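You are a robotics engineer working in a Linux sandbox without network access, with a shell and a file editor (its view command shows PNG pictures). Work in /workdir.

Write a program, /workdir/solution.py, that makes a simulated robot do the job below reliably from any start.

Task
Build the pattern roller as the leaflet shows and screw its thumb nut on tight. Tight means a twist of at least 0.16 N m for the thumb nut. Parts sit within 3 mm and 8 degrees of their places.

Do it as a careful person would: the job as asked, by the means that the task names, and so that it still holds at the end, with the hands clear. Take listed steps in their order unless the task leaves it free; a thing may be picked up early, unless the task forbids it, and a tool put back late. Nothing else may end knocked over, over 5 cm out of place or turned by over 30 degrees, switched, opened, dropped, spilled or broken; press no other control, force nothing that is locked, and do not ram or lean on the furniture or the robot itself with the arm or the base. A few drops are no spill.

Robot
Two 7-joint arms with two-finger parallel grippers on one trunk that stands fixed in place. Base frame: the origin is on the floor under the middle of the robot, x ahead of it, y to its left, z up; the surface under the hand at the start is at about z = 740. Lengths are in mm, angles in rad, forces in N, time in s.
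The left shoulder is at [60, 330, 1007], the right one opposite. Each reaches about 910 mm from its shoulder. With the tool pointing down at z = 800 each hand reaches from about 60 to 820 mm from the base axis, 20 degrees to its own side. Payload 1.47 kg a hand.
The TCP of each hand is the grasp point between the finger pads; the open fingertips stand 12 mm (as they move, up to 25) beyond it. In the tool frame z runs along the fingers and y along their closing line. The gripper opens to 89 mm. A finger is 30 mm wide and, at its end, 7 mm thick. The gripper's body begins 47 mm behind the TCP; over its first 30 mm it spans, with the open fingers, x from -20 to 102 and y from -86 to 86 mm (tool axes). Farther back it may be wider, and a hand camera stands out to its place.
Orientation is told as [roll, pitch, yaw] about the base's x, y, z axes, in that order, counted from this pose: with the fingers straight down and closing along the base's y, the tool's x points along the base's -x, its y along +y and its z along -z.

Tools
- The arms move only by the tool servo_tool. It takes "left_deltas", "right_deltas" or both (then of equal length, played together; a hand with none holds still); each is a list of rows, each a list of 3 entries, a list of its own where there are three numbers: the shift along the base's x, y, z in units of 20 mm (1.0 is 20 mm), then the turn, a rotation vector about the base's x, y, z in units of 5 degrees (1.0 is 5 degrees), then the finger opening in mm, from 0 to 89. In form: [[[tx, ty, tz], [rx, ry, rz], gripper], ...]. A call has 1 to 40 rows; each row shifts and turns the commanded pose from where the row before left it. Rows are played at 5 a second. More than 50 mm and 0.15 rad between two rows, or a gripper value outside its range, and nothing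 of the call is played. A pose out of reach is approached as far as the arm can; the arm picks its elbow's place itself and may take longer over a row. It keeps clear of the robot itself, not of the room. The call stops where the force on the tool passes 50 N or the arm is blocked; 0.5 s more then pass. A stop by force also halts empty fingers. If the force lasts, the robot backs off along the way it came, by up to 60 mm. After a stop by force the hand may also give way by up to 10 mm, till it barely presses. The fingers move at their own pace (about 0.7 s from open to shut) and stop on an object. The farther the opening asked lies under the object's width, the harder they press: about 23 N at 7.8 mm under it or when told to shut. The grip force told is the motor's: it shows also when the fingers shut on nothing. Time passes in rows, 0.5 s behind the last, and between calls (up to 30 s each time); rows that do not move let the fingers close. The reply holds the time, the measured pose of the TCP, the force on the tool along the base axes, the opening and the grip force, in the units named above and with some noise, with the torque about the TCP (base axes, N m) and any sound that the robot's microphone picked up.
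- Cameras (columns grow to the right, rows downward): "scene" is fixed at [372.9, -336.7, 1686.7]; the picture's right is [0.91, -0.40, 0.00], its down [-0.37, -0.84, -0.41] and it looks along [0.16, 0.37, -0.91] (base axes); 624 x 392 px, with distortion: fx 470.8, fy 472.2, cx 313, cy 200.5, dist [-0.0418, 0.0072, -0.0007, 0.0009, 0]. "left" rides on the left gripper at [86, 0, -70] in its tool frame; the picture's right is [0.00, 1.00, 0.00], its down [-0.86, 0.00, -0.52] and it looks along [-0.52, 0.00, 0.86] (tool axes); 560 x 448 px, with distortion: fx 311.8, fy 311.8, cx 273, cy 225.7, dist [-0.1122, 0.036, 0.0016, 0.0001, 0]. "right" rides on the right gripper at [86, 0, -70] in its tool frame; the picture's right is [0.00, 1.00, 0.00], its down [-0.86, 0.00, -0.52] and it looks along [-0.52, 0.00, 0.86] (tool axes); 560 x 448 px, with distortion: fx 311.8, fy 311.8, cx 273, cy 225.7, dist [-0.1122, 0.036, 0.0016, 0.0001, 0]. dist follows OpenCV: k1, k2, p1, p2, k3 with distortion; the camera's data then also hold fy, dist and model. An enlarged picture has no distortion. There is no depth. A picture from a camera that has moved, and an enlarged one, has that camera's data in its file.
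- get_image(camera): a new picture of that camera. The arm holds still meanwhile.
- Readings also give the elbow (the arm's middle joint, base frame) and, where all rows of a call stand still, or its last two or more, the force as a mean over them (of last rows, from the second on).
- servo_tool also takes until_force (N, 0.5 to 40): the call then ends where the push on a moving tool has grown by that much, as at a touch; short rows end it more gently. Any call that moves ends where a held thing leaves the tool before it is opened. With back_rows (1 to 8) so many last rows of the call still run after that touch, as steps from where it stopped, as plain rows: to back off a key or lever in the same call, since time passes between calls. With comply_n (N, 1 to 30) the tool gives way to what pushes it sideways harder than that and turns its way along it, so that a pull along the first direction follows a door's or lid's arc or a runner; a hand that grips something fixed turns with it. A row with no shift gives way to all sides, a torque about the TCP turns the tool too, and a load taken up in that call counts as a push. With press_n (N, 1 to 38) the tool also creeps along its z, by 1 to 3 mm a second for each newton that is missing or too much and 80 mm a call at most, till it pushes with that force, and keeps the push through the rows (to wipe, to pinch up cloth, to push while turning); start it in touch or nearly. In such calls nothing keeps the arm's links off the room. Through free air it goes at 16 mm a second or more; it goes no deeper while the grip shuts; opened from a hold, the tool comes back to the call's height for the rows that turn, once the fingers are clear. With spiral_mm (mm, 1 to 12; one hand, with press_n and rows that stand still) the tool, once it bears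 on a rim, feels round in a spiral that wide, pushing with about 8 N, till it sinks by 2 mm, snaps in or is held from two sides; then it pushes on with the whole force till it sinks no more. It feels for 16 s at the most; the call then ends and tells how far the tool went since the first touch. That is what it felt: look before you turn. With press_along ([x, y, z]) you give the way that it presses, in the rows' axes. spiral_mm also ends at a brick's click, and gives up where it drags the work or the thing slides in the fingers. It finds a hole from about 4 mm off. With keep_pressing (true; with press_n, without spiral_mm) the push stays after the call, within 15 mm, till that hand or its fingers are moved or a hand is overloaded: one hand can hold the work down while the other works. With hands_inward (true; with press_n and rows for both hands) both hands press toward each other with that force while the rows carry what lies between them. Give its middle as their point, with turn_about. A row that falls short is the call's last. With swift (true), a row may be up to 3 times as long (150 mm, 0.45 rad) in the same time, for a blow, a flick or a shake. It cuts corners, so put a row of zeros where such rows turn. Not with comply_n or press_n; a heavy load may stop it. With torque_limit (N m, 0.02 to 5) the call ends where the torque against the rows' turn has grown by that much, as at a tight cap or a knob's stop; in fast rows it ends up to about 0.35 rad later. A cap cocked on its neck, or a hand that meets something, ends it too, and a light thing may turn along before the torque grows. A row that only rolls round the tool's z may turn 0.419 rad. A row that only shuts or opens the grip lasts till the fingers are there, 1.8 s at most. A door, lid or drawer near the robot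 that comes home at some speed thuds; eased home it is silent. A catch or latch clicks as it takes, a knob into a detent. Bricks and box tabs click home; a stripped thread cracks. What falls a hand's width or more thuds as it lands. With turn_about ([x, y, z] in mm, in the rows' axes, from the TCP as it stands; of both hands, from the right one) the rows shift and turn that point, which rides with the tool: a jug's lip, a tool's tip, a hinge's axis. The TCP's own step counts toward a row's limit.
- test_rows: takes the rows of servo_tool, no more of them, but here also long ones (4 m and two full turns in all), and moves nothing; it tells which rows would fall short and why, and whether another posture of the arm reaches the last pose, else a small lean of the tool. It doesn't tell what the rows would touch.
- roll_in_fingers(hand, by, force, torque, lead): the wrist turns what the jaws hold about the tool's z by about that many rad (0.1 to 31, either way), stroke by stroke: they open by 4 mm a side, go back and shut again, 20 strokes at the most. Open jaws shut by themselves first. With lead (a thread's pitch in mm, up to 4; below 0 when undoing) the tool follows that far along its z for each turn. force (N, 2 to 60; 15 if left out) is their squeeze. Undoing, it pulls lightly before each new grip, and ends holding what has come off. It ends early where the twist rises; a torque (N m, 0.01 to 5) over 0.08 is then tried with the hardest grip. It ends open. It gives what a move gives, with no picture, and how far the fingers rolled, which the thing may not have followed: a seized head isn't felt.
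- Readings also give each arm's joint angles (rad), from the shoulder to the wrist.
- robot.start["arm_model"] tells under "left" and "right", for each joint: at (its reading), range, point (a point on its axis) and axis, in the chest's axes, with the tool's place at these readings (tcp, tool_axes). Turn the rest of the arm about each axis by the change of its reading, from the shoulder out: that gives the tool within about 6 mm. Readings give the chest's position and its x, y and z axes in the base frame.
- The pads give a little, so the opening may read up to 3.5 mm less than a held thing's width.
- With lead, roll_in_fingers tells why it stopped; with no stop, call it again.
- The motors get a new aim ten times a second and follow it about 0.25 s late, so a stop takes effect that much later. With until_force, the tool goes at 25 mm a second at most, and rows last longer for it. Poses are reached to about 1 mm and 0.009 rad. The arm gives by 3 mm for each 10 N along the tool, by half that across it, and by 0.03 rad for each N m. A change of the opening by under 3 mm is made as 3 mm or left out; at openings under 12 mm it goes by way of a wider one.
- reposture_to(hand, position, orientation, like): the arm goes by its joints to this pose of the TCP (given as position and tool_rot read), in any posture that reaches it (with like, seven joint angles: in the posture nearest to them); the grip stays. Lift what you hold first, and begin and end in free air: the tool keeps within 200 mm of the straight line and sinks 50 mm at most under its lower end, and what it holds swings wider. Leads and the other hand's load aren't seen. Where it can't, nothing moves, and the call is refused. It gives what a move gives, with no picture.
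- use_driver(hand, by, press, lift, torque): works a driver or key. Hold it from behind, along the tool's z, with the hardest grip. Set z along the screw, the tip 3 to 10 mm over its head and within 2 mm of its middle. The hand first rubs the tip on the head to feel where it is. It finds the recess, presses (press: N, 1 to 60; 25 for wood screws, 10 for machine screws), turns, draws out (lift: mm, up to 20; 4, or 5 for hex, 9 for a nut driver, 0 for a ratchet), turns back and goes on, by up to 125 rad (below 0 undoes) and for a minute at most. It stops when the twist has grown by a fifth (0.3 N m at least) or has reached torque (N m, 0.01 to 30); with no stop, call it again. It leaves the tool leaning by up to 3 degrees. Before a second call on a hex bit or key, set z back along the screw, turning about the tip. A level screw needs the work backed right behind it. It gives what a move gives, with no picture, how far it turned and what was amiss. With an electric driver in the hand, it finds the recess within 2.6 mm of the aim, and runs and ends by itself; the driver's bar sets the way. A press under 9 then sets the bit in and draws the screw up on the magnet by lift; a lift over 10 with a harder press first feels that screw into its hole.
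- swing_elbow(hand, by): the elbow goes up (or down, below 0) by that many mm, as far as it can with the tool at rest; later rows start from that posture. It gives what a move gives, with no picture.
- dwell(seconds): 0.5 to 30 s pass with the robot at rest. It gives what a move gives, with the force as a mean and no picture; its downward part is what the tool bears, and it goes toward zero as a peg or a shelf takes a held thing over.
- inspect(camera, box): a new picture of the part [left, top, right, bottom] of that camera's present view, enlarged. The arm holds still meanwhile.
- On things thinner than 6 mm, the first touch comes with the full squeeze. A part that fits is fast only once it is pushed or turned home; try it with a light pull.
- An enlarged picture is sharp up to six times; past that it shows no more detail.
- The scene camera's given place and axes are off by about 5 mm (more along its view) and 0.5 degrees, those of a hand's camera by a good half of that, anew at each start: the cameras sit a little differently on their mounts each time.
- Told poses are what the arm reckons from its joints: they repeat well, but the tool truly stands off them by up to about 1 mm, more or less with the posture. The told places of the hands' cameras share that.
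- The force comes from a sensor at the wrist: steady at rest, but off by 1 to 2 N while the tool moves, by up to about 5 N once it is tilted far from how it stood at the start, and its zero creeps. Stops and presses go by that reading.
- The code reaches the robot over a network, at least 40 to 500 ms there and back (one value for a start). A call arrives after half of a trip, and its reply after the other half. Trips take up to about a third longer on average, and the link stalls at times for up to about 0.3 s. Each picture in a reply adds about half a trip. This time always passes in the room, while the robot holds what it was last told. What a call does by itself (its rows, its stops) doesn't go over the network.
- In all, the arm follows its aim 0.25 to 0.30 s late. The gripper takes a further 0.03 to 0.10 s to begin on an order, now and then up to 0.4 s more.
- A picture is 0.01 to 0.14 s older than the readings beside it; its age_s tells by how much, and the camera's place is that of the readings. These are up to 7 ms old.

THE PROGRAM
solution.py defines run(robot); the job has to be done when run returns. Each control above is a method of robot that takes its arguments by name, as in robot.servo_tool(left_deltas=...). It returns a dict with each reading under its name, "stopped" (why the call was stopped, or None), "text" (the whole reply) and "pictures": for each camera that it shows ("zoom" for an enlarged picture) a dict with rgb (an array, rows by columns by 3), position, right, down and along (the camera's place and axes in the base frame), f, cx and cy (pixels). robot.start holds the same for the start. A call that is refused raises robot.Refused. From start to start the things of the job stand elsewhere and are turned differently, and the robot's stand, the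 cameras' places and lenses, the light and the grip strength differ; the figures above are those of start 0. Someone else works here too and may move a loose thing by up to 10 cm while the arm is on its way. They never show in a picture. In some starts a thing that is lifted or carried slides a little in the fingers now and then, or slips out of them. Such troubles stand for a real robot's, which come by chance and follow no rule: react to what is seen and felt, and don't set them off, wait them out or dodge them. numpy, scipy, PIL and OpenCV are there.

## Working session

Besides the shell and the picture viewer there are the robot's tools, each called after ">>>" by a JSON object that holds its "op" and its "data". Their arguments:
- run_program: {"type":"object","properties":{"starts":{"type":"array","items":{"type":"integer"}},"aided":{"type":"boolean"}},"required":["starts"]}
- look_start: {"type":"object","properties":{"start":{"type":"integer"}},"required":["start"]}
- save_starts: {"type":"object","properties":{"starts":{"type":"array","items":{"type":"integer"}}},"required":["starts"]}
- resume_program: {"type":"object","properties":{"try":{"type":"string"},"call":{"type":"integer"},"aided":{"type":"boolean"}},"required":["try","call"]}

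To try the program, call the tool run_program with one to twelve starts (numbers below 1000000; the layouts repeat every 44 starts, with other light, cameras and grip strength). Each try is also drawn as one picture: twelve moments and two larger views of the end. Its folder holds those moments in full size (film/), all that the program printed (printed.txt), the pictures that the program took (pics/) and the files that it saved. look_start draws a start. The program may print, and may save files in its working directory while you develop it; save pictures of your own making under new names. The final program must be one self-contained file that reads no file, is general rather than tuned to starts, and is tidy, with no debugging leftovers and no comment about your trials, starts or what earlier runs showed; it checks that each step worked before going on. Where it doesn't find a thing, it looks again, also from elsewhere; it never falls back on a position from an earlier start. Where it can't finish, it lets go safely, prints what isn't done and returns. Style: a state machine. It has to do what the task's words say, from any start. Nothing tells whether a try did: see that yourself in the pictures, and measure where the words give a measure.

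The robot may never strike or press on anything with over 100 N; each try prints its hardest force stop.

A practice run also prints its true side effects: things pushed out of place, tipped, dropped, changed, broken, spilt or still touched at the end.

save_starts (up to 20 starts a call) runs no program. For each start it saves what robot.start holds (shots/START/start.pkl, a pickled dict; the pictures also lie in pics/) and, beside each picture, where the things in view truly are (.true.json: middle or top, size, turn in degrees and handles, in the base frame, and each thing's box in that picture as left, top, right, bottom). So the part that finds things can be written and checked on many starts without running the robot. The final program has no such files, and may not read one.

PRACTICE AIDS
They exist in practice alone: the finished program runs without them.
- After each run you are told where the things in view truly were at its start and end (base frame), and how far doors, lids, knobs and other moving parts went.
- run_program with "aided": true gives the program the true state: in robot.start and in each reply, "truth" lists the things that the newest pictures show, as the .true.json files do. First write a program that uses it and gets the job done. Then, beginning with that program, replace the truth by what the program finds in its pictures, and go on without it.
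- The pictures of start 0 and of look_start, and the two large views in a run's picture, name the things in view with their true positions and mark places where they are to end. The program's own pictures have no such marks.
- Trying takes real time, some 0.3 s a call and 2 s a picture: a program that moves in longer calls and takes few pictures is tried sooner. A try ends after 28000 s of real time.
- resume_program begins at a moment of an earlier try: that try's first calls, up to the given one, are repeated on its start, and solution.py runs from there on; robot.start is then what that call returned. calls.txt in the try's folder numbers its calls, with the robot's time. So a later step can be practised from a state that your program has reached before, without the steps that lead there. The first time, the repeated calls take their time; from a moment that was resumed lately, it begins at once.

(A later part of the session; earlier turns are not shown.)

```bash
cd /workdir && ls && ls dev runs view | head -150 && cat dev/base.py && cat dev/vis0.py && cat dev/truth.py
```

```text
dev
pics
runs
shots
solution.py
start0
view
dev:
base.py
dims.py
grip.py
leaf.py
mont.py
pk.py
truth.py
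vis0.py

runs:
002_start1
005_start1
006_start30
007_start0
008_start0
009_start1
009_start15
009_start2
009_start26
009_start28
009_start30
009_start33
009_start37
009_start4
009_start5
009_start7
009_start9
010_start4

view:
m1.png
m2.png
import numpy as np, cv2, pickle
from scipy.spatial.transform import Rotation as Rot
R0=np.diag([-1.,1.,-1.])
def rpy2R(r): return Rot.from_euler('xyz',r).as_matrix()@R0
def Rz(a): return Rot.from_euler('z',a,degrees=True).as_matrix()
def Ry(a): return Rot.from_euler('y',a,degrees=True).as_matrix()
def Rx(a): return Rot.from_euler('x',a,degrees=True).as_matrix()
class B:
    def __init__(s,robot):
        s.r=robot; s.last=dict(robot.start); s.g={'left':89,'right':89}; s.n=0
    def pose(s,h): return np.array(s.last[h+'_position'],float), rpy2R(s.last[h+'_tool_rot'])
    def up(s,o):
        s.last.update(o); return o
    def move(s,h,p=None,R=None,g=None,step=40,ast=0.14,tail=0,**kw):
        p0,Ra=s.pose(h)
        p=p0 if p is None else np.array(p,float); R=Ra if R is None else R
        if g is not None: s.g[h]=g
        rv=Rot.from_matrix(R@Ra.T).as_rotvec()
        n=int(max(1,np.ceil(np.linalg.norm(p-p0)/step),np.ceil(np.linalg.norm(rv)/ast)))
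        rows=[[list((p-p0)/n/20),list(np.degrees(rv)/n/5),s.g[h]]]*n+[[[0,0,0],[0,0,0],s.g[h]]]*tail
        for i in range(0,len(rows),40):
            o=s.up(s.r.servo_tool(**{h+'_deltas':rows[i:i+40]},**kw))
            if o['stopped']: print('STOP',o['stopped']); break
        return o
    def save(s,name,pic):
        pickle.dump(pic,open(name+'.pkl','wb'))
CAMP=np.array([86.,0,-70])
def proj(c,P):
    P=np.asarray(P,float); d=P-c['position']
    z=d@c['along']; x=d@c['right']/z; y=d@c['down']/z
    if 'dist' in c:
        k1,k2,p1,p2,k3=c['dist']; r2=x*x+y*y; k=1+k1*r2+k2*r2*r2+k3*r2**3
        x,y=x*k+2*p1*x*y+p2*(r2+2*x*x), y*k+p1*(r2+2*y*y)+2*p2*x*y
    return np.stack([c['f']*x+c['cx'],c.get('fy',c['f'])*y+c['cy']],-1)
def zoom(b,h,P,size):
    c=b.r.get_image(camera=h)['pictures'][h]
    u=proj(c,P); w=max(47,c['f']*size/2/((np.array(P)-c['position'])@c['along']))
    H,W=c['rgb'].shape[:2]
    box=[max(0,u[0]-w),max(0,u[1]-w*.8),min(W,u[0]+w),min(H,u[1]+w*.8)]
    return b.r.inspect(camera=h,box=[int(v) for v in box])['pictures']['zoom']
def things(robot,name): return [t for t in robot.start['truth'] if name in t['name']]
def spin(b,h,deg):
    n=int(np.ceil(abs(deg)/8))
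    return b.up(b.r.servo_tool(**{h+'_deltas':[[[0,0,0],[0,0,deg/n/5],b.g[h]]]*n}))
def brief(o,h):
    extra=[l for l in o['text'].split('\n') if not any(l.startswith(k) for k in ('t:','left_','right_','chest')) and 'joints allow' not in l]
    print(round(o['t'],1),h,o[h+'_position'],o[h+'_tool_rot'],'F',o[h+'_wrist_force'],'T',o[h+'_ft_torque'],'gap',o[h+'_finger_gap'],o[h+'_finger_force'],o['stopped'],extra)
RF=Rz(180)@R0
def ext(g): return -29.8+np.sqrt(55**2-((g-18)/2)**2)
def shot(b,h,P,size,tag,full=False):
    s=b.r.start; c0=s['pictures'][h]; p0=np.array(s[h+'_position']); Ra=rpy2R(s[h+'_tool_rot']); p,R=b.pose(h); M=R@Ra.T
    c=dict(c0,position=p+M@(c0['position']-p0),right=M@c0['right'],down=M@c0['down'],along=M@c0['along'])
    if full: o=b.r.get_image(camera=h); pic=o['pictures'][h]
    else:
        u=proj(c,P); w=max(47,c['f']*size/2/((np.array(P)-c['position'])@c['along']))
        box=[max(0,u[0]-w),max(0,u[1]-w*.8),min(560,u[0]+w),min(448,u[1]+w*.8)]
        o=b.r.inspect(camera=h,box=[int(v) for v in box]); pic=o['pictures']['zoom']
    b.n+=1
    if b.n==1: print([k for k in o])
    pickle.dump(dict(pic=pic,p=p,R=R,gap=b.last[h+'_finger_gap'],P=np.array(P),truth=o.get('truth'),hand=h),open(f'{b.n:03d}_{tag}.pkl','wb'))
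    return o
def fix(b,h,p,R):
    b.move(h,p,R,tail=1); b.move(h,p,R,tail=1)
def both(b,tg,g):
    rows={}; n=1; d={}
    for h,(p,R) in tg.items():
        p0,Ra=b.pose(h); rv=Rot.from_matrix(R@Ra.T).as_rotvec(); d[h]=(np.array(p)-p0,rv)
        n=int(max(n,np.ceil(np.linalg.norm(d[h][0])/48),np.ceil(np.linalg.norm(rv)/.145)))
    for h in tg: b.g[h]=g
    return b.up(b.r.servo_tool(**{h+'_deltas':[[list(d[h][0]/n/20),list(np.degrees(d[h][1])/n/5),g]]*n for h in tg}))
def campose(c,tilt,yaw=0):
    R=Rz(yaw)@Ry(-tilt)@RF
    return np.array(c)-R@CAMP,R
import numpy as np, cv2, pickle, glob
from scipy.spatial.transform import Rotation
UP=np.array([0.,0.,1.])
def unit(v): return v/np.linalg.norm(v,axis=-1,keepdims=True)
def across(n):
    u=unit(np.cross(n,[0.,1.,0.] if abs(n[1])<.9 else [1.,0,0])); return u,np.cross(n,u)
class View:
    def __init__(s,pic,shift=0):
        s.rgb=np.asarray(pic['rgb'],np.float32); s.eye=np.array(pic['position'])+shift
        s.axes=np.array([pic['right'],pic['down'],pic['along']]); s.f=np.array([pic['f'],pic.get('fy',pic['f'])]); s.c=np.array([pic['cx'],pic['cy']]); s.dist=pic.get('dist')
        s.sm=cv2.GaussianBlur(s.rgb,(0,0),1.0)
    def project(s,P):
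        q=(P-s.eye)@s.axes.T; x,y=q[...,0]/q[...,2],q[...,1]/q[...,2]
        if s.dist is not None:
            k1,k2,p1,p2,k3=s.dist; r2=x*x+y*y; k=1+r2*(k1+r2*(k2+r2*k3))
            x,y=x*k+2*p1*x*y+p2*(r2+2*x*x), y*k+p1*(r2+2*y*y)+2*p2*x*y
        return np.stack([x,y],-1)*s.f+s.c
class Shape:
    def __init__(s,prof,skip=()):
        s.prof=np.array(prof,float); s.skip=skip
        s.solid=np.zeros((1300,300),np.uint8); cv2.fillPoly(s.solid,[np.round((s.prof+[0,5])*10).astype(np.int32)],1)
        s.solid=cv2.erode(s.solid,np.ones((3,3),np.uint8))
    def outline(s,base,n,eye,step=1.0):
        d=eye-base; eh=d@n; rad=d-eh*n; rho=np.linalg.norm(rad); u=rad/rho; v=np.cross(n,u)
        P=[];T=[];I=[]
        for i,((r,h),(r2,h2)) in enumerate(zip(s.prof,np.roll(s.prof,-1,0))):
            if r>0 and i not in s.skip:
                a=np.linspace(0,2*np.pi,max(24,int(6.28*r/step)),endpoint=False)
                P.append(np.stack([r*np.cos(a),r*np.sin(a),0*a+h],1)); T.append(np.stack([-np.sin(a),np.cos(a),0*a],1)); I+=[i]*len(a)
            if h2-h>2.5 and r>0:
                c=(r*(h2-h)-(r2-r)*(h-eh))/(rho*(h2-h))
                if abs(c)<1:
                    t=np.linspace(0,1,int((h2-h)/step/2)+3)[1:-1,None]
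                    for sn in (np.sqrt(1-c*c),-np.sqrt(1-c*c)):
                        A=np.array([r*c,r*sn,h]);Bq=np.array([r2*c,r2*sn,h2]); P.append(A+t*(Bq-A)); T.append(0*t+unit(Bq-A)); I+=[100+i]*len(t)
        P=np.concatenate(P);T=np.concatenate(T);I=np.array(I)
        Q=P[:,None]+unit([rho,0,eh]-P)[:,None]*np.geomspace(.3,110,40)[:,None]
        hid=s.solid[np.clip(np.round((Q[...,2]+5)*10),0,1299).astype(int),np.minimum(np.round(np.hypot(Q[...,0],Q[...,1])*10),299).astype(int)].any(1)
        M=np.array([u,v,n]); return base+P[~hid]@M,T[~hid]@M,I[~hid]
def match(v,P,T,win):
    p=v.project(P); G=np.stack([v.project(P+e*.01)-p for e in np.eye(3)],-1)*100
    t=unit(np.einsum('nij,nj->ni',G,T)); nn=t[:,::-1]*[1,-1]; J=np.einsum('ni,nij->nj',nn,G)
    sc=v.f[0]/np.median((P-v.eye)@v.axes[2]); w=int(max(2,win*sc))+2; o=np.arange(-w,w+1.)
    q=(p[:,None]+nn[:,None]*o[:,None]).astype(np.float32)
    prof=sum(cv2.remap(v.sm,(q+k*t[:,None]).astype(np.float32),None,cv2.INTER_LINEAR,borderMode=cv2.BORDER_REPLICATE) for k in (-1.5,0,1.5))/3
    g=np.linalg.norm(prof[:,2:]-prof[:,:-2],axis=2)/2
    a,b,c=g[:,:-2],g[:,1:-1],g[:,2:]; oo=o[2:-2]
    val=(b>=a)*(b>c)*b*b/(b*b+9)*np.exp(-(oo/(w-2))**2); k=val.argmax(1); i=np.arange(len(k))
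    a,b,c=a[i,k],b[i,k],c[i,k]; e=oo[k]+.5*(a-c)/np.minimum(a-2*b+c,-1e-6)
    H,W=v.rgb.shape[:2]; ok=(p>2).all(1)&(p[:,0]<W-3)&(p[:,1]<H-3)
    return e/sc,J/sc,(val[i,k]>0)*b*b/(b*b+9)*ok,ok
def fit(shape,base,n,views,wins=(3,3,2,2,1.2,1.2,.7,.7,.4,.4),lean=.05):
    base=np.array(base,float); n=np.array(n,float); n0=n.copy(); b0=base.copy()
    for win in wins:
        u,v=across(n); A=[];E=[];Wt=[];II=[]
        for vw in views:
            P,T,I=shape.outline(base,n,vw.eye); e,J,w,ok=match(vw,P,T,win); d=P-base
            A.append(np.c_[J,(J*np.cross(u,d)).sum(1),(J*np.cross(v,d)).sum(1)]);E.append(e);Wt.append(w);II.append(I)
        A,E,Wt,II=map(np.concatenate,(A,E,Wt,II)); x=np.zeros(5); rv=np.cross(n,n0)
        pri=np.diag([.01,.01,.01,.01/lean**2,.01/lean**2]); x0=np.r_[b0-base,rv@u,rv@v]
        for _ in range(4):
            w=Wt/(1+((E-A@x)/(win*.3))**2)**2*(0.3/win)
            x=np.linalg.solve(A.T@(A*w[:,None])+pri,A.T@(w*E)+pri@x0)
        base=base+x[:3]; n=unit(n+np.cross(x[3]*u+x[4]*v,n))
    return base,n,(Wt*np.exp(-((E-A@x)/.2)**2)).mean()
def draw(vw,shape,base,n,k=1):
    im=cv2.resize(vw.rgb.astype(np.uint8)[...,::-1].copy(),None,fx=k,fy=k,interpolation=cv2.INTER_CUBIC)
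    for p in (vw.project(shape.outline(base,n,vw.eye)[0])+.5)*k-.5: cv2.circle(im,tuple(int(a) for a in np.round(p*4)),4,(0,255,0),-1,cv2.LINE_AA,2)
    return im
def ld(f): return pickle.load(open(f,'rb'))
import json, glob
def truth(s):
    T=[]
    for c in ('scene','left','right'):
        for t in json.load(open(f'/workdir/shots/{s}/pics/000_{c}.true.json'))['things']:
            if not any(u['name']==t['name'] and u['centre']==t['centre'] for u in T): T.append(t)
    return T
if __name__=='__main__':
    import pickle
    for s in range(48):
        T=truth(s)
        d=pickle.load(open(f'/workdir/shots/{s}/start.pkl','rb'))
        print(s, 'L',d['left_position'],'R',d['right_position'],'cam',d['pictures']['scene']['position'])
        print('    ',' | '.join(f"{t['name'].replace(' pattern ring','').replace('wooden ','').replace('pattern roller ','').replace('grey work ','')} {[int(v) for v in t['centre']]}"+(f" y{t['yaw']:.0f} t{t['tilt']}" if t['tilt'] or 'frame' in t['name'] or 'board' in t['name'] else '') for t in sorted(T,key=lambda t:t['name'])))
```

```bash
cd /workdir && cat dev/dims.py | head -60; cat dev/mont.py dev/pk.py; python3 dev/truth.py | awk 'NR%2==0' | cut -c1-700 | head -48; ls runs/009_start5 | head -80
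```

```text
import sys; sys.path.insert(0,'dev')
from vis0 import *
from mont import mont
np.set_printoptions(precision=2,suppress=True,linewidth=150)
def ring(R,H,r=8.4,c=1): return [(r+c,0),(R,0),(R,H),(r+c,H),(r,H-c),(r,c)]
S={'wooden':ring(16,9),'end':ring(19,9),'blue':ring(25,14),'black':ring(25,14),'orange':ring(25,14),'pink':ring(25.5,14),
 'roller':[(4.4,0),(17,0),(17,6),(8,6),(8,97),(6.5,100),(4.4,100)],
 'thumb':[(3,0),(6.5,0),(6.5,4),(12,4),(12.8,5),(12.8,13),(12,14),(3,14)]}
def refine(prof,items,fixr,fixh):
    prof=np.array(prof,float)
    for it in range(8):
        sh=Shape(prof); rows=[];E=[];W=[]; K=len(prof); M=len(items)
        for m,itm in enumerate(items):
            vw=itm[0]; itm[1],itm[2],sc=fit(sh,itm[1],itm[2],[vw],wins=(5,4,3,3,2,2,1.2,1,.7,.5) if it==0 else (.6,.5,.4),lean=.02)
            P,T,I=sh.outline(itm[1],itm[2],vw.eye); e,J,w,ok=match(vw,P,T,.6 if it<4 else .35); d=P-itm[1]; n=itm[2]; rad=unit(d-np.outer(d@n,n)); u,v=across(n)
            A=np.zeros((len(P),2*K+5*M)); i=np.arange(len(P)); A[i,2*(I%100)]=(J*rad).sum(1); A[i,2*(I%100)+1]=(J@n)*(I<100)
            A[:,2*K+5*m:2*K+5*m+5]=np.c_[J,(J*np.cross(u,d)).sum(1),(J*np.cross(v,d)).sum(1)]
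            rows.append(A);E.append(e);W.append(w/(1+(e/.25)**2))
        A,E,W=map(np.concatenate,(rows,E,W)); pr=np.r_[np.ones(2*K)*.5,np.tile([.01,.01,.01,3000,3000],M)]; pr[2*fixr]=1e6; pr[2*fixh+1]=1e6
        prof+=np.linalg.solve(A.T@(A*W[:,None])+np.diag(pr),A.T@(W*E))[:2*K].reshape(-1,2)
    return prof
if __name__=='__main__':
  ims=[]
  for nm,prof in S.items():
    items=[]
    for f in sorted(glob.glob(f'runs/008_start0/*_{nm}_*.pkl')):
        if not f.endswith(('far.pkl','near.pkl')): continue
        d=ld(f); H=max(p[1] for p in prof); items.append([View(d['pic']),d['P']-UP*H,UP])
    p=refine(prof,items,{'roller':2,'thumb':5}.get(nm,2),{'roller':5,'thumb':6}.get(nm,2))
    print(nm,p.round(2).tolist(),[(i[1].round(1).tolist(),i[2][:2].round(3).tolist()) for i in items[:2]])
    ims.append(draw(items[1][0],Shape(p),*items[1][1:]))
  mont(ims,4,'view/m1.png',.8)
  for f in sorted(glob.glob('runs/008_start0/0[05]*.pkl'))[::3]:
    d=ld(f); print(d['hand'],d['R'].T@(d['pic']['position']-d['p']),(d['R'].T@d['pic']['along']).round(4).tolist())
import sys, cv2, numpy as np
def mont(ims, cols, out, scale=1.0, labels=None):
    h=max(i.shape[0] for i in ims); w=max(i.shape[1] for i in ims)
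    rows=(len(ims)+cols-1)//cols
    M=np.zeros((rows*h,cols*w,3),np.uint8)
    for k,i in enumerate(ims):
        i=i.copy()
        if labels: cv2.putText(i,str(labels[k]),(5,22),cv2.FONT_HERSHEY_SIMPLEX,0.7,(0,0,255),2)
        M[(k//cols)*h:(k//cols)*h+i.shape[0],(k%cols)*w:(k%cols)*w+i.shape[1]]=i
    if scale!=1: M=cv2.resize(M,None,fx=scale,fy=scale,interpolation=cv2.INTER_AREA)
    cv2.imwrite(out,M)
if __name__=='__main__':
    out,cols,scale=sys.argv[1],int(sys.argv[2]),float(sys.argv[3])
    fs=sys.argv[4:]
    mont([cv2.imread(f) for f in fs],cols,out,scale,[f.split('/')[-1][:-4] if 'shots' not in f else f.split('/')[1] for f in fs])
import sys,pickle,glob; sys.path.insert(0,'/workdir/dev')
from mont import mont
out,cols,scale=sys.argv[1],int(sys.argv[2]),float(sys.argv[3])
fs=sys.argv[4:]
mont([pickle.load(open(f,'rb'))['pic']['rgb'][...,::-1] for f in fs],cols,out,scale,[f.split('/')[-1][:-4] for f in fs])
     black [615, 167, 756] | blue [663, 82, 756] | end collar [731, 165, 753] | board [605, 0, 755] y-90 t0 | orange [575, -220, 756] | frame [617, 0, 807] y-90 t0 | pink [578, 75, 756] | roller core [505, 202, 799] | thumb nut [511, 105, 756] | spacer [698, -278, 753] | spacer [703, -92, 753] | spacer [498, -92, 753]
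     black [625, 160, 756] | blue [745, 54, 756] | end collar [638, 59, 753] | board [655, -50, 755] y-90 t0 | orange [625, -202, 756] | frame [667, -50, 807] y-90 t0 | pink [748, 140, 756] | roller core [448, 19, 752] y91 t95 | thumb nut [613, 223, 756] | spacer [568, 20, 753] | spacer [764, -254, 753] | spacer [548, -196, 753]
     black [613, 223, 756] | blue [703, -39, 756] | end collar [710, 202, 753] | board [605, 50, 755] y-90 t0 | orange [583, -132, 756] | frame [616, 50, 807] y-90 t0 | pink [645, 118, 756] | roller core [484, -91, 799] | thumb nut [455, 298, 749] y-9 t18 | spacer [503, -197, 753] | spacer [660, -160, 753] | spacer [509, 116, 753]
     black [651, 206, 756] | blue [727, -81, 756] | end collar [715, 220, 753] | orange [625, -220, 756] | pink [746, 146, 756] | roller core [583, 288, 799] | thumb nut [525, -4, 756] | spacer [533, -78, 753] | spacer [776, -178, 753] | spacer [520, 98, 753]
     black [644, 271, 756] | blue [698, -40, 756] | end collar [652, 179, 753] | board [655, 50, 755] y-90 t0 | orange [724, -171, 756] | frame [667, 50, 807] y-90 t0 | pink [740, 195, 756] | roller core [544, 304, 799] | thumb nut [507, 3, 751] y106 t46 | spacer [537, 115, 753] | spacer [791, -163, 753] | spacer [726, -257, 753]
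     black [625, 260, 756] | blue [622, -99, 756] | end collar [752, 244, 753] | board [655, 50, 755] y-90 t0 | orange [776, -113, 756] | frame [666, 50, 807] y-90 t0 | pink [765, 158, 756] | roller core [549, -102, 799] | thumb nut [524, 134, 756] | spacer [646, -186, 753] | spacer [679, 159, 753] | spacer [507, 35, 750] y159 t24
     black [661, 212, 756] | blue [733, -102, 756] | end collar [762, 195, 753] | board [655, 0, 755] y-90 t0 | orange [618, -227, 756] | frame [667, 0, 807] y-90 t0 | pink [707, 86, 756] | roller core [555, 65, 799] | thumb nut [542, -84, 756] | spacer [535, -256, 753] | spacer [758, -182, 753] | spacer [590, -113, 753]
     black [575, 210, 756] | blue [669, -87, 756] | end collar [598, 140, 753] | board [605, 0, 755] y-90 t0 | orange [575, -220, 756] | frame [617, 0, 807] y-90 t0 | pink [722, 90, 756] | roller core [528, 289, 799] | thumb nut [455, 11, 749] y60 t19 | spacer [482, 126, 753] | spacer [709, -166, 753] | spacer [479, -253, 753]
     black [579, 235, 756] | blue [684, -33, 756] | end collar [665, 270, 753] | board [605, 50, 755] y-90 t0 | orange [641, -154, 756] | frame [616, 50, 807] y-90 t0 | pink [704, 143, 756] | roller core [543, 312, 799] | thumb nut [456, -93, 749] y-23 t21 | spacer [517, 108, 753] | spacer [634, 107, 753] | spacer [541, -38, 753]
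     black [625, 260, 756] | blue [758, -169, 756] | end collar [754, 270, 753] | board [655, 50, 755] y-90 t0 | orange [625, -170, 756] | frame [666, 50, 807] y-90 t0 | pink [771, 148, 756] | roller core [544, -59, 799] | thumb nut [530, 215, 756] | spacer [598, -107, 753] | spacer [669, 175, 753] | spacer [561, -189, 753]
     black [575, 110, 756] | blue [698, -325, 756] | end collar [736, 108, 753] | board [605, -100, 755] y-90 t0 | orange [575, -320, 756] | pink [726, -9, 756] | roller core [401, -255, 752] y-90 t95 | thumb nut [507, 28, 756] | spacer [504, -33, 753] | spacer [589, -232, 753] | spacer [571, -393, 753]
     black [575, 260, 756] | blue [632, 165, 756] | end collar [709, 191, 753] | board [605, 50, 755] y-90 t0 | orange [660, -171, 756] | frame [616, 50, 807] y-90 t0 | pink [720, -17, 756] | roller core [481, 109, 799] | thumb nut [495, 268, 756] | spacer [543, -41, 753] | spacer [733, 109, 753] | spacer [475, -169, 753]
     black [625, 210, 756] | blue [672, -67, 756] | end collar [769, 206, 753] | board [655, 0, 755] y-90 t0 | orange [634, -194, 756] | frame [667, 0, 807] y-90 t0 | pink [767, -86, 756] | roller core [554, 110, 799] | thumb nut [556, -128, 756] | spacer [699, -295, 753] | spacer [712, -172, 753] | spacer [528, -196, 753]
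     black [578, 166, 756] | blue [630, -88, 756] | end collar [690, 201, 753] | board [605, 0, 755] y-90 t0 | orange [605, -193, 756] | frame [617, 0, 807] y-90 t0 | pink [666, 69, 756] | roller core [480, 212, 799] | thumb nut [486, 151, 756] | spacer [493, 78, 753] | spacer [718, -190, 753] | spacer [667, -281, 753]
     black [651, 211, 756] | blue [674, -64, 756] | end collar [728, 266, 753] | board [655, 50, 755] y-90 t0 | orange [625, -170, 756] | frame [666, 50, 807] y-90 t0 | pink [739, 129, 756] | roller core [537, -91, 799] | thumb nut [567, 256, 756] | spacer [528, 66, 753] | spacer [736, -51, 753] | spacer [541, 126, 753]
     black [665, 172, 756] | blue [656, -86, 756] | end collar [684, 263, 753] | board [605, 50, 755] y-90 t0 | orange [656, -174, 756] | frame [616, 50, 807] y-90 t0 | pink [577, 189, 756] | roller core [548, -9, 799] | thumb nut [503, -116, 756] | spacer [583, -212, 753] | spacer [743, -61, 753] | spacer [462, -26, 752] y-124 t32
     black [567, -133, 756] | blue [660, -131, 756] | end collar [570, 146, 753] | board [605, -50, 755] y-90 t0 | orange [694, -245, 756] | frame [617, -50, 807] y-90 t0 | pink [603, 20, 756] | roller core [477, 132, 799] | thumb nut [510, 9, 756] | spacer [459, -110, 751] y76 t26 | spacer [737, 77, 753] | spacer [601, -316, 753]
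     black [625, 260, 756] | blue [741, -101, 756] | end collar [630, 183, 753] | board [655, 50, 755] y-90 t0 | orange [656, -39, 756] | frame [666, 50, 807] y-90 t0 | pink [732, 136, 756] | roller core [558, 143, 799] | thumb nut [538, 232, 756] | spacer [531, -49, 753] | spacer [723, -13, 753] | spacer [763, -223, 753]
     black [575, 210, 756] | blue [703, 98, 756] | end collar [733, 183, 753] | board [605, 0, 755] y-90 t0 | orange [596, -221, 756] | frame [617, 0, 807] y-90 t0 | pink [613, 69, 756] | roller core [467, -113, 799] | thumb nut [455, 5, 749] y13 t19 | spacer [518, 82, 753] | spacer [660, -210, 753] | spacer [471, -55, 753]
     black [584, 125, 756] | blue [668, -136, 756] | end collar [719, 158, 753] | board [605, -50, 755] y-90 t0 | orange [579, -131, 756] | frame [617, -50, 807] y-90 t0 | pink [653, 26, 756] | roller core [471, 118, 799] | thumb nut [534, 14, 756] | spacer [490, -153, 753] | spacer [582, -231, 753] | spacer [664, -344, 753]
     black [708, 219, 756] | blue [690, -83, 756] | end collar [719, 149, 753] | board [605, 0, 755] y-90 t0 | orange [575, -220, 756] | frame [617, 0, 807] y-90 t0 | pink [650, 91, 756] | roller core [397, -212, 752] y-89 t95 | thumb nut [479, 209, 756] | spacer [528, -124, 753] | spacer [641, -187, 753] | spacer [462, 102, 753] y-42 t35
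     black [668, 254, 756] | blue [776, -139, 756] | end collar [688, 122, 753] | orange [625, -170, 756] | pink [766, 190, 756] | roller core [559, 284, 799] | thumb nut [548, 176, 756] | spacer [718, -223, 753] | spacer [772, -36, 753] | spacer [509, -156, 751] y-156 t26
     black [640, 169, 756] | blue [759, -184, 756] | end collar [773, 171, 753] | orange [646, -260, 756] | pink [714, 96, 756] | roller core [448, -178, 752] y-92 t95 | thumb nut [568, 238, 756] | spacer [577, 35, 753] | spacer [641, 6, 753] | spacer [566, -128, 753]
     black [625, 160, 756] | blue [736, -156, 756] | end collar [697, 14, 753] | board [655, -50, 755] y-90 t0 | orange [616, -274, 756] | frame [667, -50, 807] y-90 t0 | pink [725, 93, 756] | roller core [544, 198, 799] | thumb nut [564, -202, 756] | spacer [557, 72, 753] | spacer [715, -231, 753] | spacer [512, 6, 752] y11 t32
     black [575, 260, 756] | blue [607, -46, 756] | end collar [647, 246, 753] | board [605, 50, 755] y-90 t0 | orange [655, -160, 756] | frame [617, 50, 807] y-90 t0 | pink [680, 167, 756] | roller core [544, 321, 799] | thumb nut [507, 143, 756] | spacer [482, -29, 753] | spacer [691, -28, 753] | spacer [578, -206, 753]
     black [607, 135, 756] | blue [730, -213, 756] | end collar [700, 12, 753] | board [605, -50, 755] y-90 t0 | orange [575, -270, 756] | frame [617, -50, 807] y-90 t0 | pink [650, -128, 756] | roller core [514, 10, 799] | thumb nut [552, -213, 756] | spacer [502, -216, 753] | spacer [660, -238, 753] | spacer [679, -340, 753]
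     black [613, 130, 756] | blue [585, -123, 756] | end collar [724, 214, 753] | board [605, 0, 755] y-90 t0 | orange [575, -220, 756] | frame [617, 0, 807] y-90 t0 | pink [693, 118, 756] | roller core [531, 94, 799] | thumb nut [458, -4, 752] y58 t51 | spacer [704, -295, 753] | spacer [682, -220, 753] | spacer [482, -79, 753]
     black [630, 193, 756] | blue [675, -71, 756] | end collar [773, 214, 753] | board [655, 0, 755] y-90 t0 | orange [630, -179, 756] | frame [667, 0, 807] y-90 t0 | pink [745, 85, 756] | roller core [438, 126, 752] y-89 t95 | thumb nut [568, 88, 756] | spacer [600, -79, 753] | spacer [754, -222, 753] | spacer [510, -167, 752] y-104 t30
     black [631, 129, 756] | blue [669, -210, 756] | end collar [641, 26, 753] | board [655, -100, 755] y-90 t0 | orange [625, -320, 756] | frame [667, -100, 807] y-90 t0 | pink [756, -27, 756] | roller core [523, -60, 799] | thumb nut [532, 152, 756] | spacer [578, -185, 753] | spacer [784, -252, 753] | spacer [661, -412, 753] y-135 t35
     black [733, 120, 756] | blue [630, -174, 756] | end collar [587, -36, 753] | board [605, -100, 755] y-90 t0 | orange [581, -284, 756] | frame [617, -100, 807] y-90 t0 | pink [570, 55, 756] | roller core [474, -55, 799] | thumb nut [486, 160, 756] | spacer [625, -407, 753] | spacer [718, -286, 753] | spacer [529, -220, 753]
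     black [579, 128, 756] | blue [730, -113, 756] | end collar [734, 150, 753] | board [605, -50, 755] y-90 t0 | orange [706, -214, 756] | frame [617, -50, 807] y-90 t0 | pink [702, 36, 756] | roller core [528, 197, 799] | thumb nut [451, -40, 753] y-82 t90 | spacer [682, -317, 753] | spacer [584, -131, 753] | spacer [466, 20, 753]
     black [625, 310, 756] | blue [702, 13, 756] | end collar [715, 320, 753] | board [655, 100, 755] y-90 t0 | orange [625, -120, 756] | frame [666, 100, 807] y-90 t0 | pink [735, 208, 756] | roller core [540, 300, 799] | thumb nut [556, 23, 756] | spacer [649, -193, 753] | spacer [742, -85, 753] | spacer [612, 179, 753]
     black [575, 210, 756] | blue [685, -82, 756] | end collar [665, 220, 753] | board [605, 0, 755] y-90 t0 | orange [725, -158, 756] | frame [617, 0, 807] y-90 t0 | pink [684, 91, 756] | roller core [508, 188, 799] | thumb nut [456, 78, 749] y119 t20 | spacer [479, 15, 753] | spacer [608, -224, 753] | spacer [501, -61, 753]
     black [625, 210, 756] | blue [703, -149, 756] | end collar [715, 220, 753] | board [655, 0, 755] y-90 t0 | orange [619, -148, 756] | frame [667, 0, 807] y-90 t0 | pink [732, 133, 756] | roller core [550, -158, 799] | thumb nut [547, 54, 756] | spacer [510, 145, 751] y178 t27 | spacer [789, -137, 753] | spacer [635, -313, 752] y-35 t32
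     black [623, 257, 756] | blue [652, -127, 756] | end collar [639, 128, 753] | board [605, 50, 755] y-90 t0 | orange [719, -60, 756] | frame [616, 50, 807] y-90 t0 | pink [705, 141, 756] | roller core [544, 138, 799] | thumb nut [489, 190, 756] | spacer [477, -68, 753] | spacer [725, -131, 753] | spacer [472, -12, 753]
     black [637, 224, 756] | blue [723, -88, 756] | end collar [747, 276, 753] | board [655, 50, 755] y-90 t0 | orange [645, -47, 756] | frame [666, 50, 807] y-90 t0 | pink [696, 134, 756] | roller core [551, 131, 799] | thumb nut [564, 293, 756] | spacer [525, -156, 753] | spacer [761, -163, 753] | spacer [650, -231, 753]
     black [595, 83, 756] | blue [630, -156, 756] | end collar [665, 170, 753] | board [605, -50, 755] y-90 t0 | orange [621, -249, 756] | frame [617, -50, 807] y-90 t0 | pink [686, 109, 756] | roller core [467, 126, 799] | thumb nut [505, 35, 756] | spacer [497, -118, 753] | spacer [733, -207, 753] | spacer [481, -306, 753]
     black [581, 168, 756] | blue [650, -81, 756] | end collar [688, 219, 753] | board [605, 0, 755] y-90 t0 | orange [575, -220, 756] | frame [617, 0, 807] y-90 t0 | pink [696, 122, 756] | roller core [481, -91, 799] | thumb nut [558, 264, 756] | spacer [528, 57, 753] | spacer [718, -117, 753] | spacer [460, -237, 752] y77 t29
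     black [694, 108, 756] | blue [779, -239, 756] | end collar [761, -38, 753] | board [655, -100, 755] y-90 t0 | orange [650, -306, 756] | frame [667, -100, 807] y-90 t0 | pink [695, 6, 756] | roller core [525, -248, 799] | thumb nut [565, 166, 756] | spacer [585, 12, 753] | spacer [718, -225, 753] | spacer [629, -414, 752] y-178 t30
     black [595, 146, 756] | blue [705, -171, 756] | end collar [665, 170, 753] | board [605, -50, 755] y-90 t0 | orange [575, -270, 756] | frame [617, -50, 807] y-90 t0 | pink [700, 105, 756] | roller core [542, 35, 799] | thumb nut [487, 196, 756] | spacer [687, -283, 753] | spacer [640, -224, 753] | spacer [478, -135, 753]
     black [583, 189, 756] | blue [725, -152, 756] | end collar [715, 189, 753] | board [605, 0, 755] y-90 t0 | orange [595, -226, 756] | frame [617, 0, 807] y-90 t0 | pink [679, 90, 756] | roller core [552, -111, 799] | thumb nut [476, -180, 756] | spacer [697, -277, 753] | spacer [671, -84, 753] | spacer [477, -56, 753]
     black [621, 222, 756] | blue [705, -37, 756] | end collar [685, 121, 753] | board [655, 50, 755] y-90 t0 | orange [625, -170, 756] | frame [666, 50, 807] y-90 t0 | pink [776, 179, 756] | roller core [521, 271, 799] | thumb nut [517, -76, 756] | spacer [554, 110, 753] | spacer [777, -69, 753] | spacer [694, -214, 753]
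     black [575, 160, 756] | blue [697, -165, 756] | end collar [645, 153, 753] | board [605, -50, 755] y-90 t0 | orange [686, -270, 756] | frame [617, -50, 807] y-90 t0 | pink [645, 75, 756] | roller core [551, -109, 799] | thumb nut [454, 82, 749] y-26 t18 | spacer [518, -236, 753] | spacer [571, -209, 753] | spacer [486, -180, 753]
     black [643, 219, 756] | blue [631, 135, 756] | end collar [776, 112, 753] | board [655, 50, 755] y-90 t0 | orange [708, -127, 756] | frame [666, 50, 807] y-90 t0 | pink [681, -13, 756] | roller core [535, 317, 799] | thumb nut [522, -45, 756] | spacer [676, -256, 753] | spacer [616, -103, 753] | spacer [608, -31, 753]
     black [615, 167, 756] | blue [663, 82, 756] | end collar [731, 165, 753] | board [605, 0, 755] y-90 t0 | orange [575, -220, 756] | frame [617, 0, 807] y-90 t0 | pink [578, 75, 756] | roller core [505, 202, 799] | thumb nut [511, 105, 756] | spacer [698, -278, 753] | spacer [703, -92, 753] | spacer [498, -92, 753]
     black [625, 160, 756] | blue [745, 54, 756] | end collar [638, 59, 753] | board [655, -50, 755] y-90 t0 | orange [625, -202, 756] | frame [667, -50, 807] y-90 t0 | pink [748, 140, 756] | roller core [448, 19, 752] y91 t95 | thumb nut [613, 223, 756] | spacer [568, 20, 753] | spacer [764, -254, 753] | spacer [548, -196, 753]
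     black [613, 223, 756] | blue [703, -39, 756] | end collar [710, 202, 753] | board [605, 50, 755] y-90 t0 | orange [583, -132, 756] | frame [616, 50, 807] y-90 t0 | pink [645, 118, 756] | roller core [484, -91, 799] | thumb nut [455, 298, 749] y-9 t18 | spacer [503, -197, 753] | spacer [660, -160, 753] | spacer [509, 116, 753]
     black [651, 206, 756] | blue [727, -81, 756] | end collar [715, 220, 753] | board [655, 0, 755] y-90 t0 | orange [625, -220, 756] | frame [667, 0, 807] y-90 t0 | pink [746, 146, 756] | roller core [583, 288, 799] | thumb nut [525, -4, 756] | spacer [533, -78, 753] | spacer [776, -178, 753] | spacer [520, 98, 753]
001_survey.pkl
002_finger.pkl
003_finger.pkl
004_survey.pkl
005_finger.pkl
006_finger.pkl
007_survey.pkl
008_survey.pkl
009_survey.pkl
010_survey.pkl
011_survey.pkl
012_survey.pkl
013_look_black.pkl
014_look_spacer.pkl
015_look2_spacer.pkl
016_look_collar.pkl
017_look_nut.pkl
018_look_core.pkl
019_look2_core.pkl
020_axle_high.pkl
021_axle_low.pkl
calls.txt
film
film.png
pics
printed.txt
solution.py
truth.pk
```

View /workdir/start0/pics/000_scene.png

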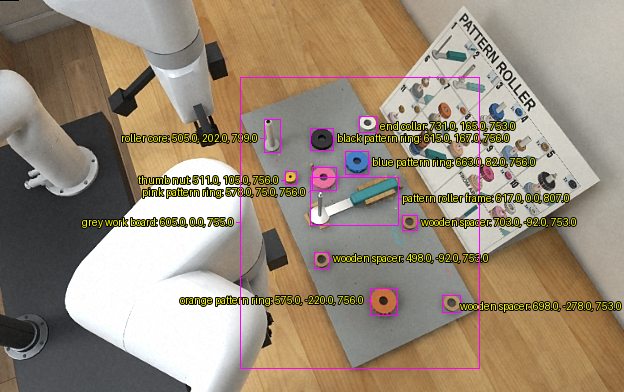

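```bash
cd /workdir && python3 dev/pk.py view/m1.png 4 0.8 runs/009_start5/*survey.pkl && python3 dev/pk.py view/m2.png 4 0.7 runs/009_start5/*finger.pkl runs/009_start5/*look*.pkl runs/009_start5/*axle*.pkl; cat runs/009_start5/solution.py | sed -n '95,200p'
```

```text
    for h in ('left','right'):
        other='right' if h=='left' else 'left'
        b.move(other,home[other],RF,step=48)
        for t in todo:
            c=np.array(t['centre'])
            if (c[1]>0)!=(h=='left'): continue
            nm=t['name'].split()[1 if t['name'][0] in 'rewt' else 0]
            b.move(h,*campose([c[0],c[1],1010],22),step=48)
            shot(b,h,c,150 if nm=='core' else 100,'look_'+nm)
            if t['tilt'] or nm=='core':
                b.move(h,*campose([c[0]-100,c[1],1010],35),step=48)
                shot(b,h,c,150 if nm=='core' else 100,'look2_'+nm)
        if fr and h=='right':
            ax=np.array(fr[0]['centre'])+[-81.5,0,59]
            b.move(h,[ax[0]-35,ax[1],965],RF,step=48)
            shot(b,h,ax-[0,0,40],70,'axle_high')
            b.move(h,[ax[0]-10,ax[1],915],RF,step=48)
            shot(b,h,ax-[0,0,15],50,'axle_low')
    print('real',time.time())
```

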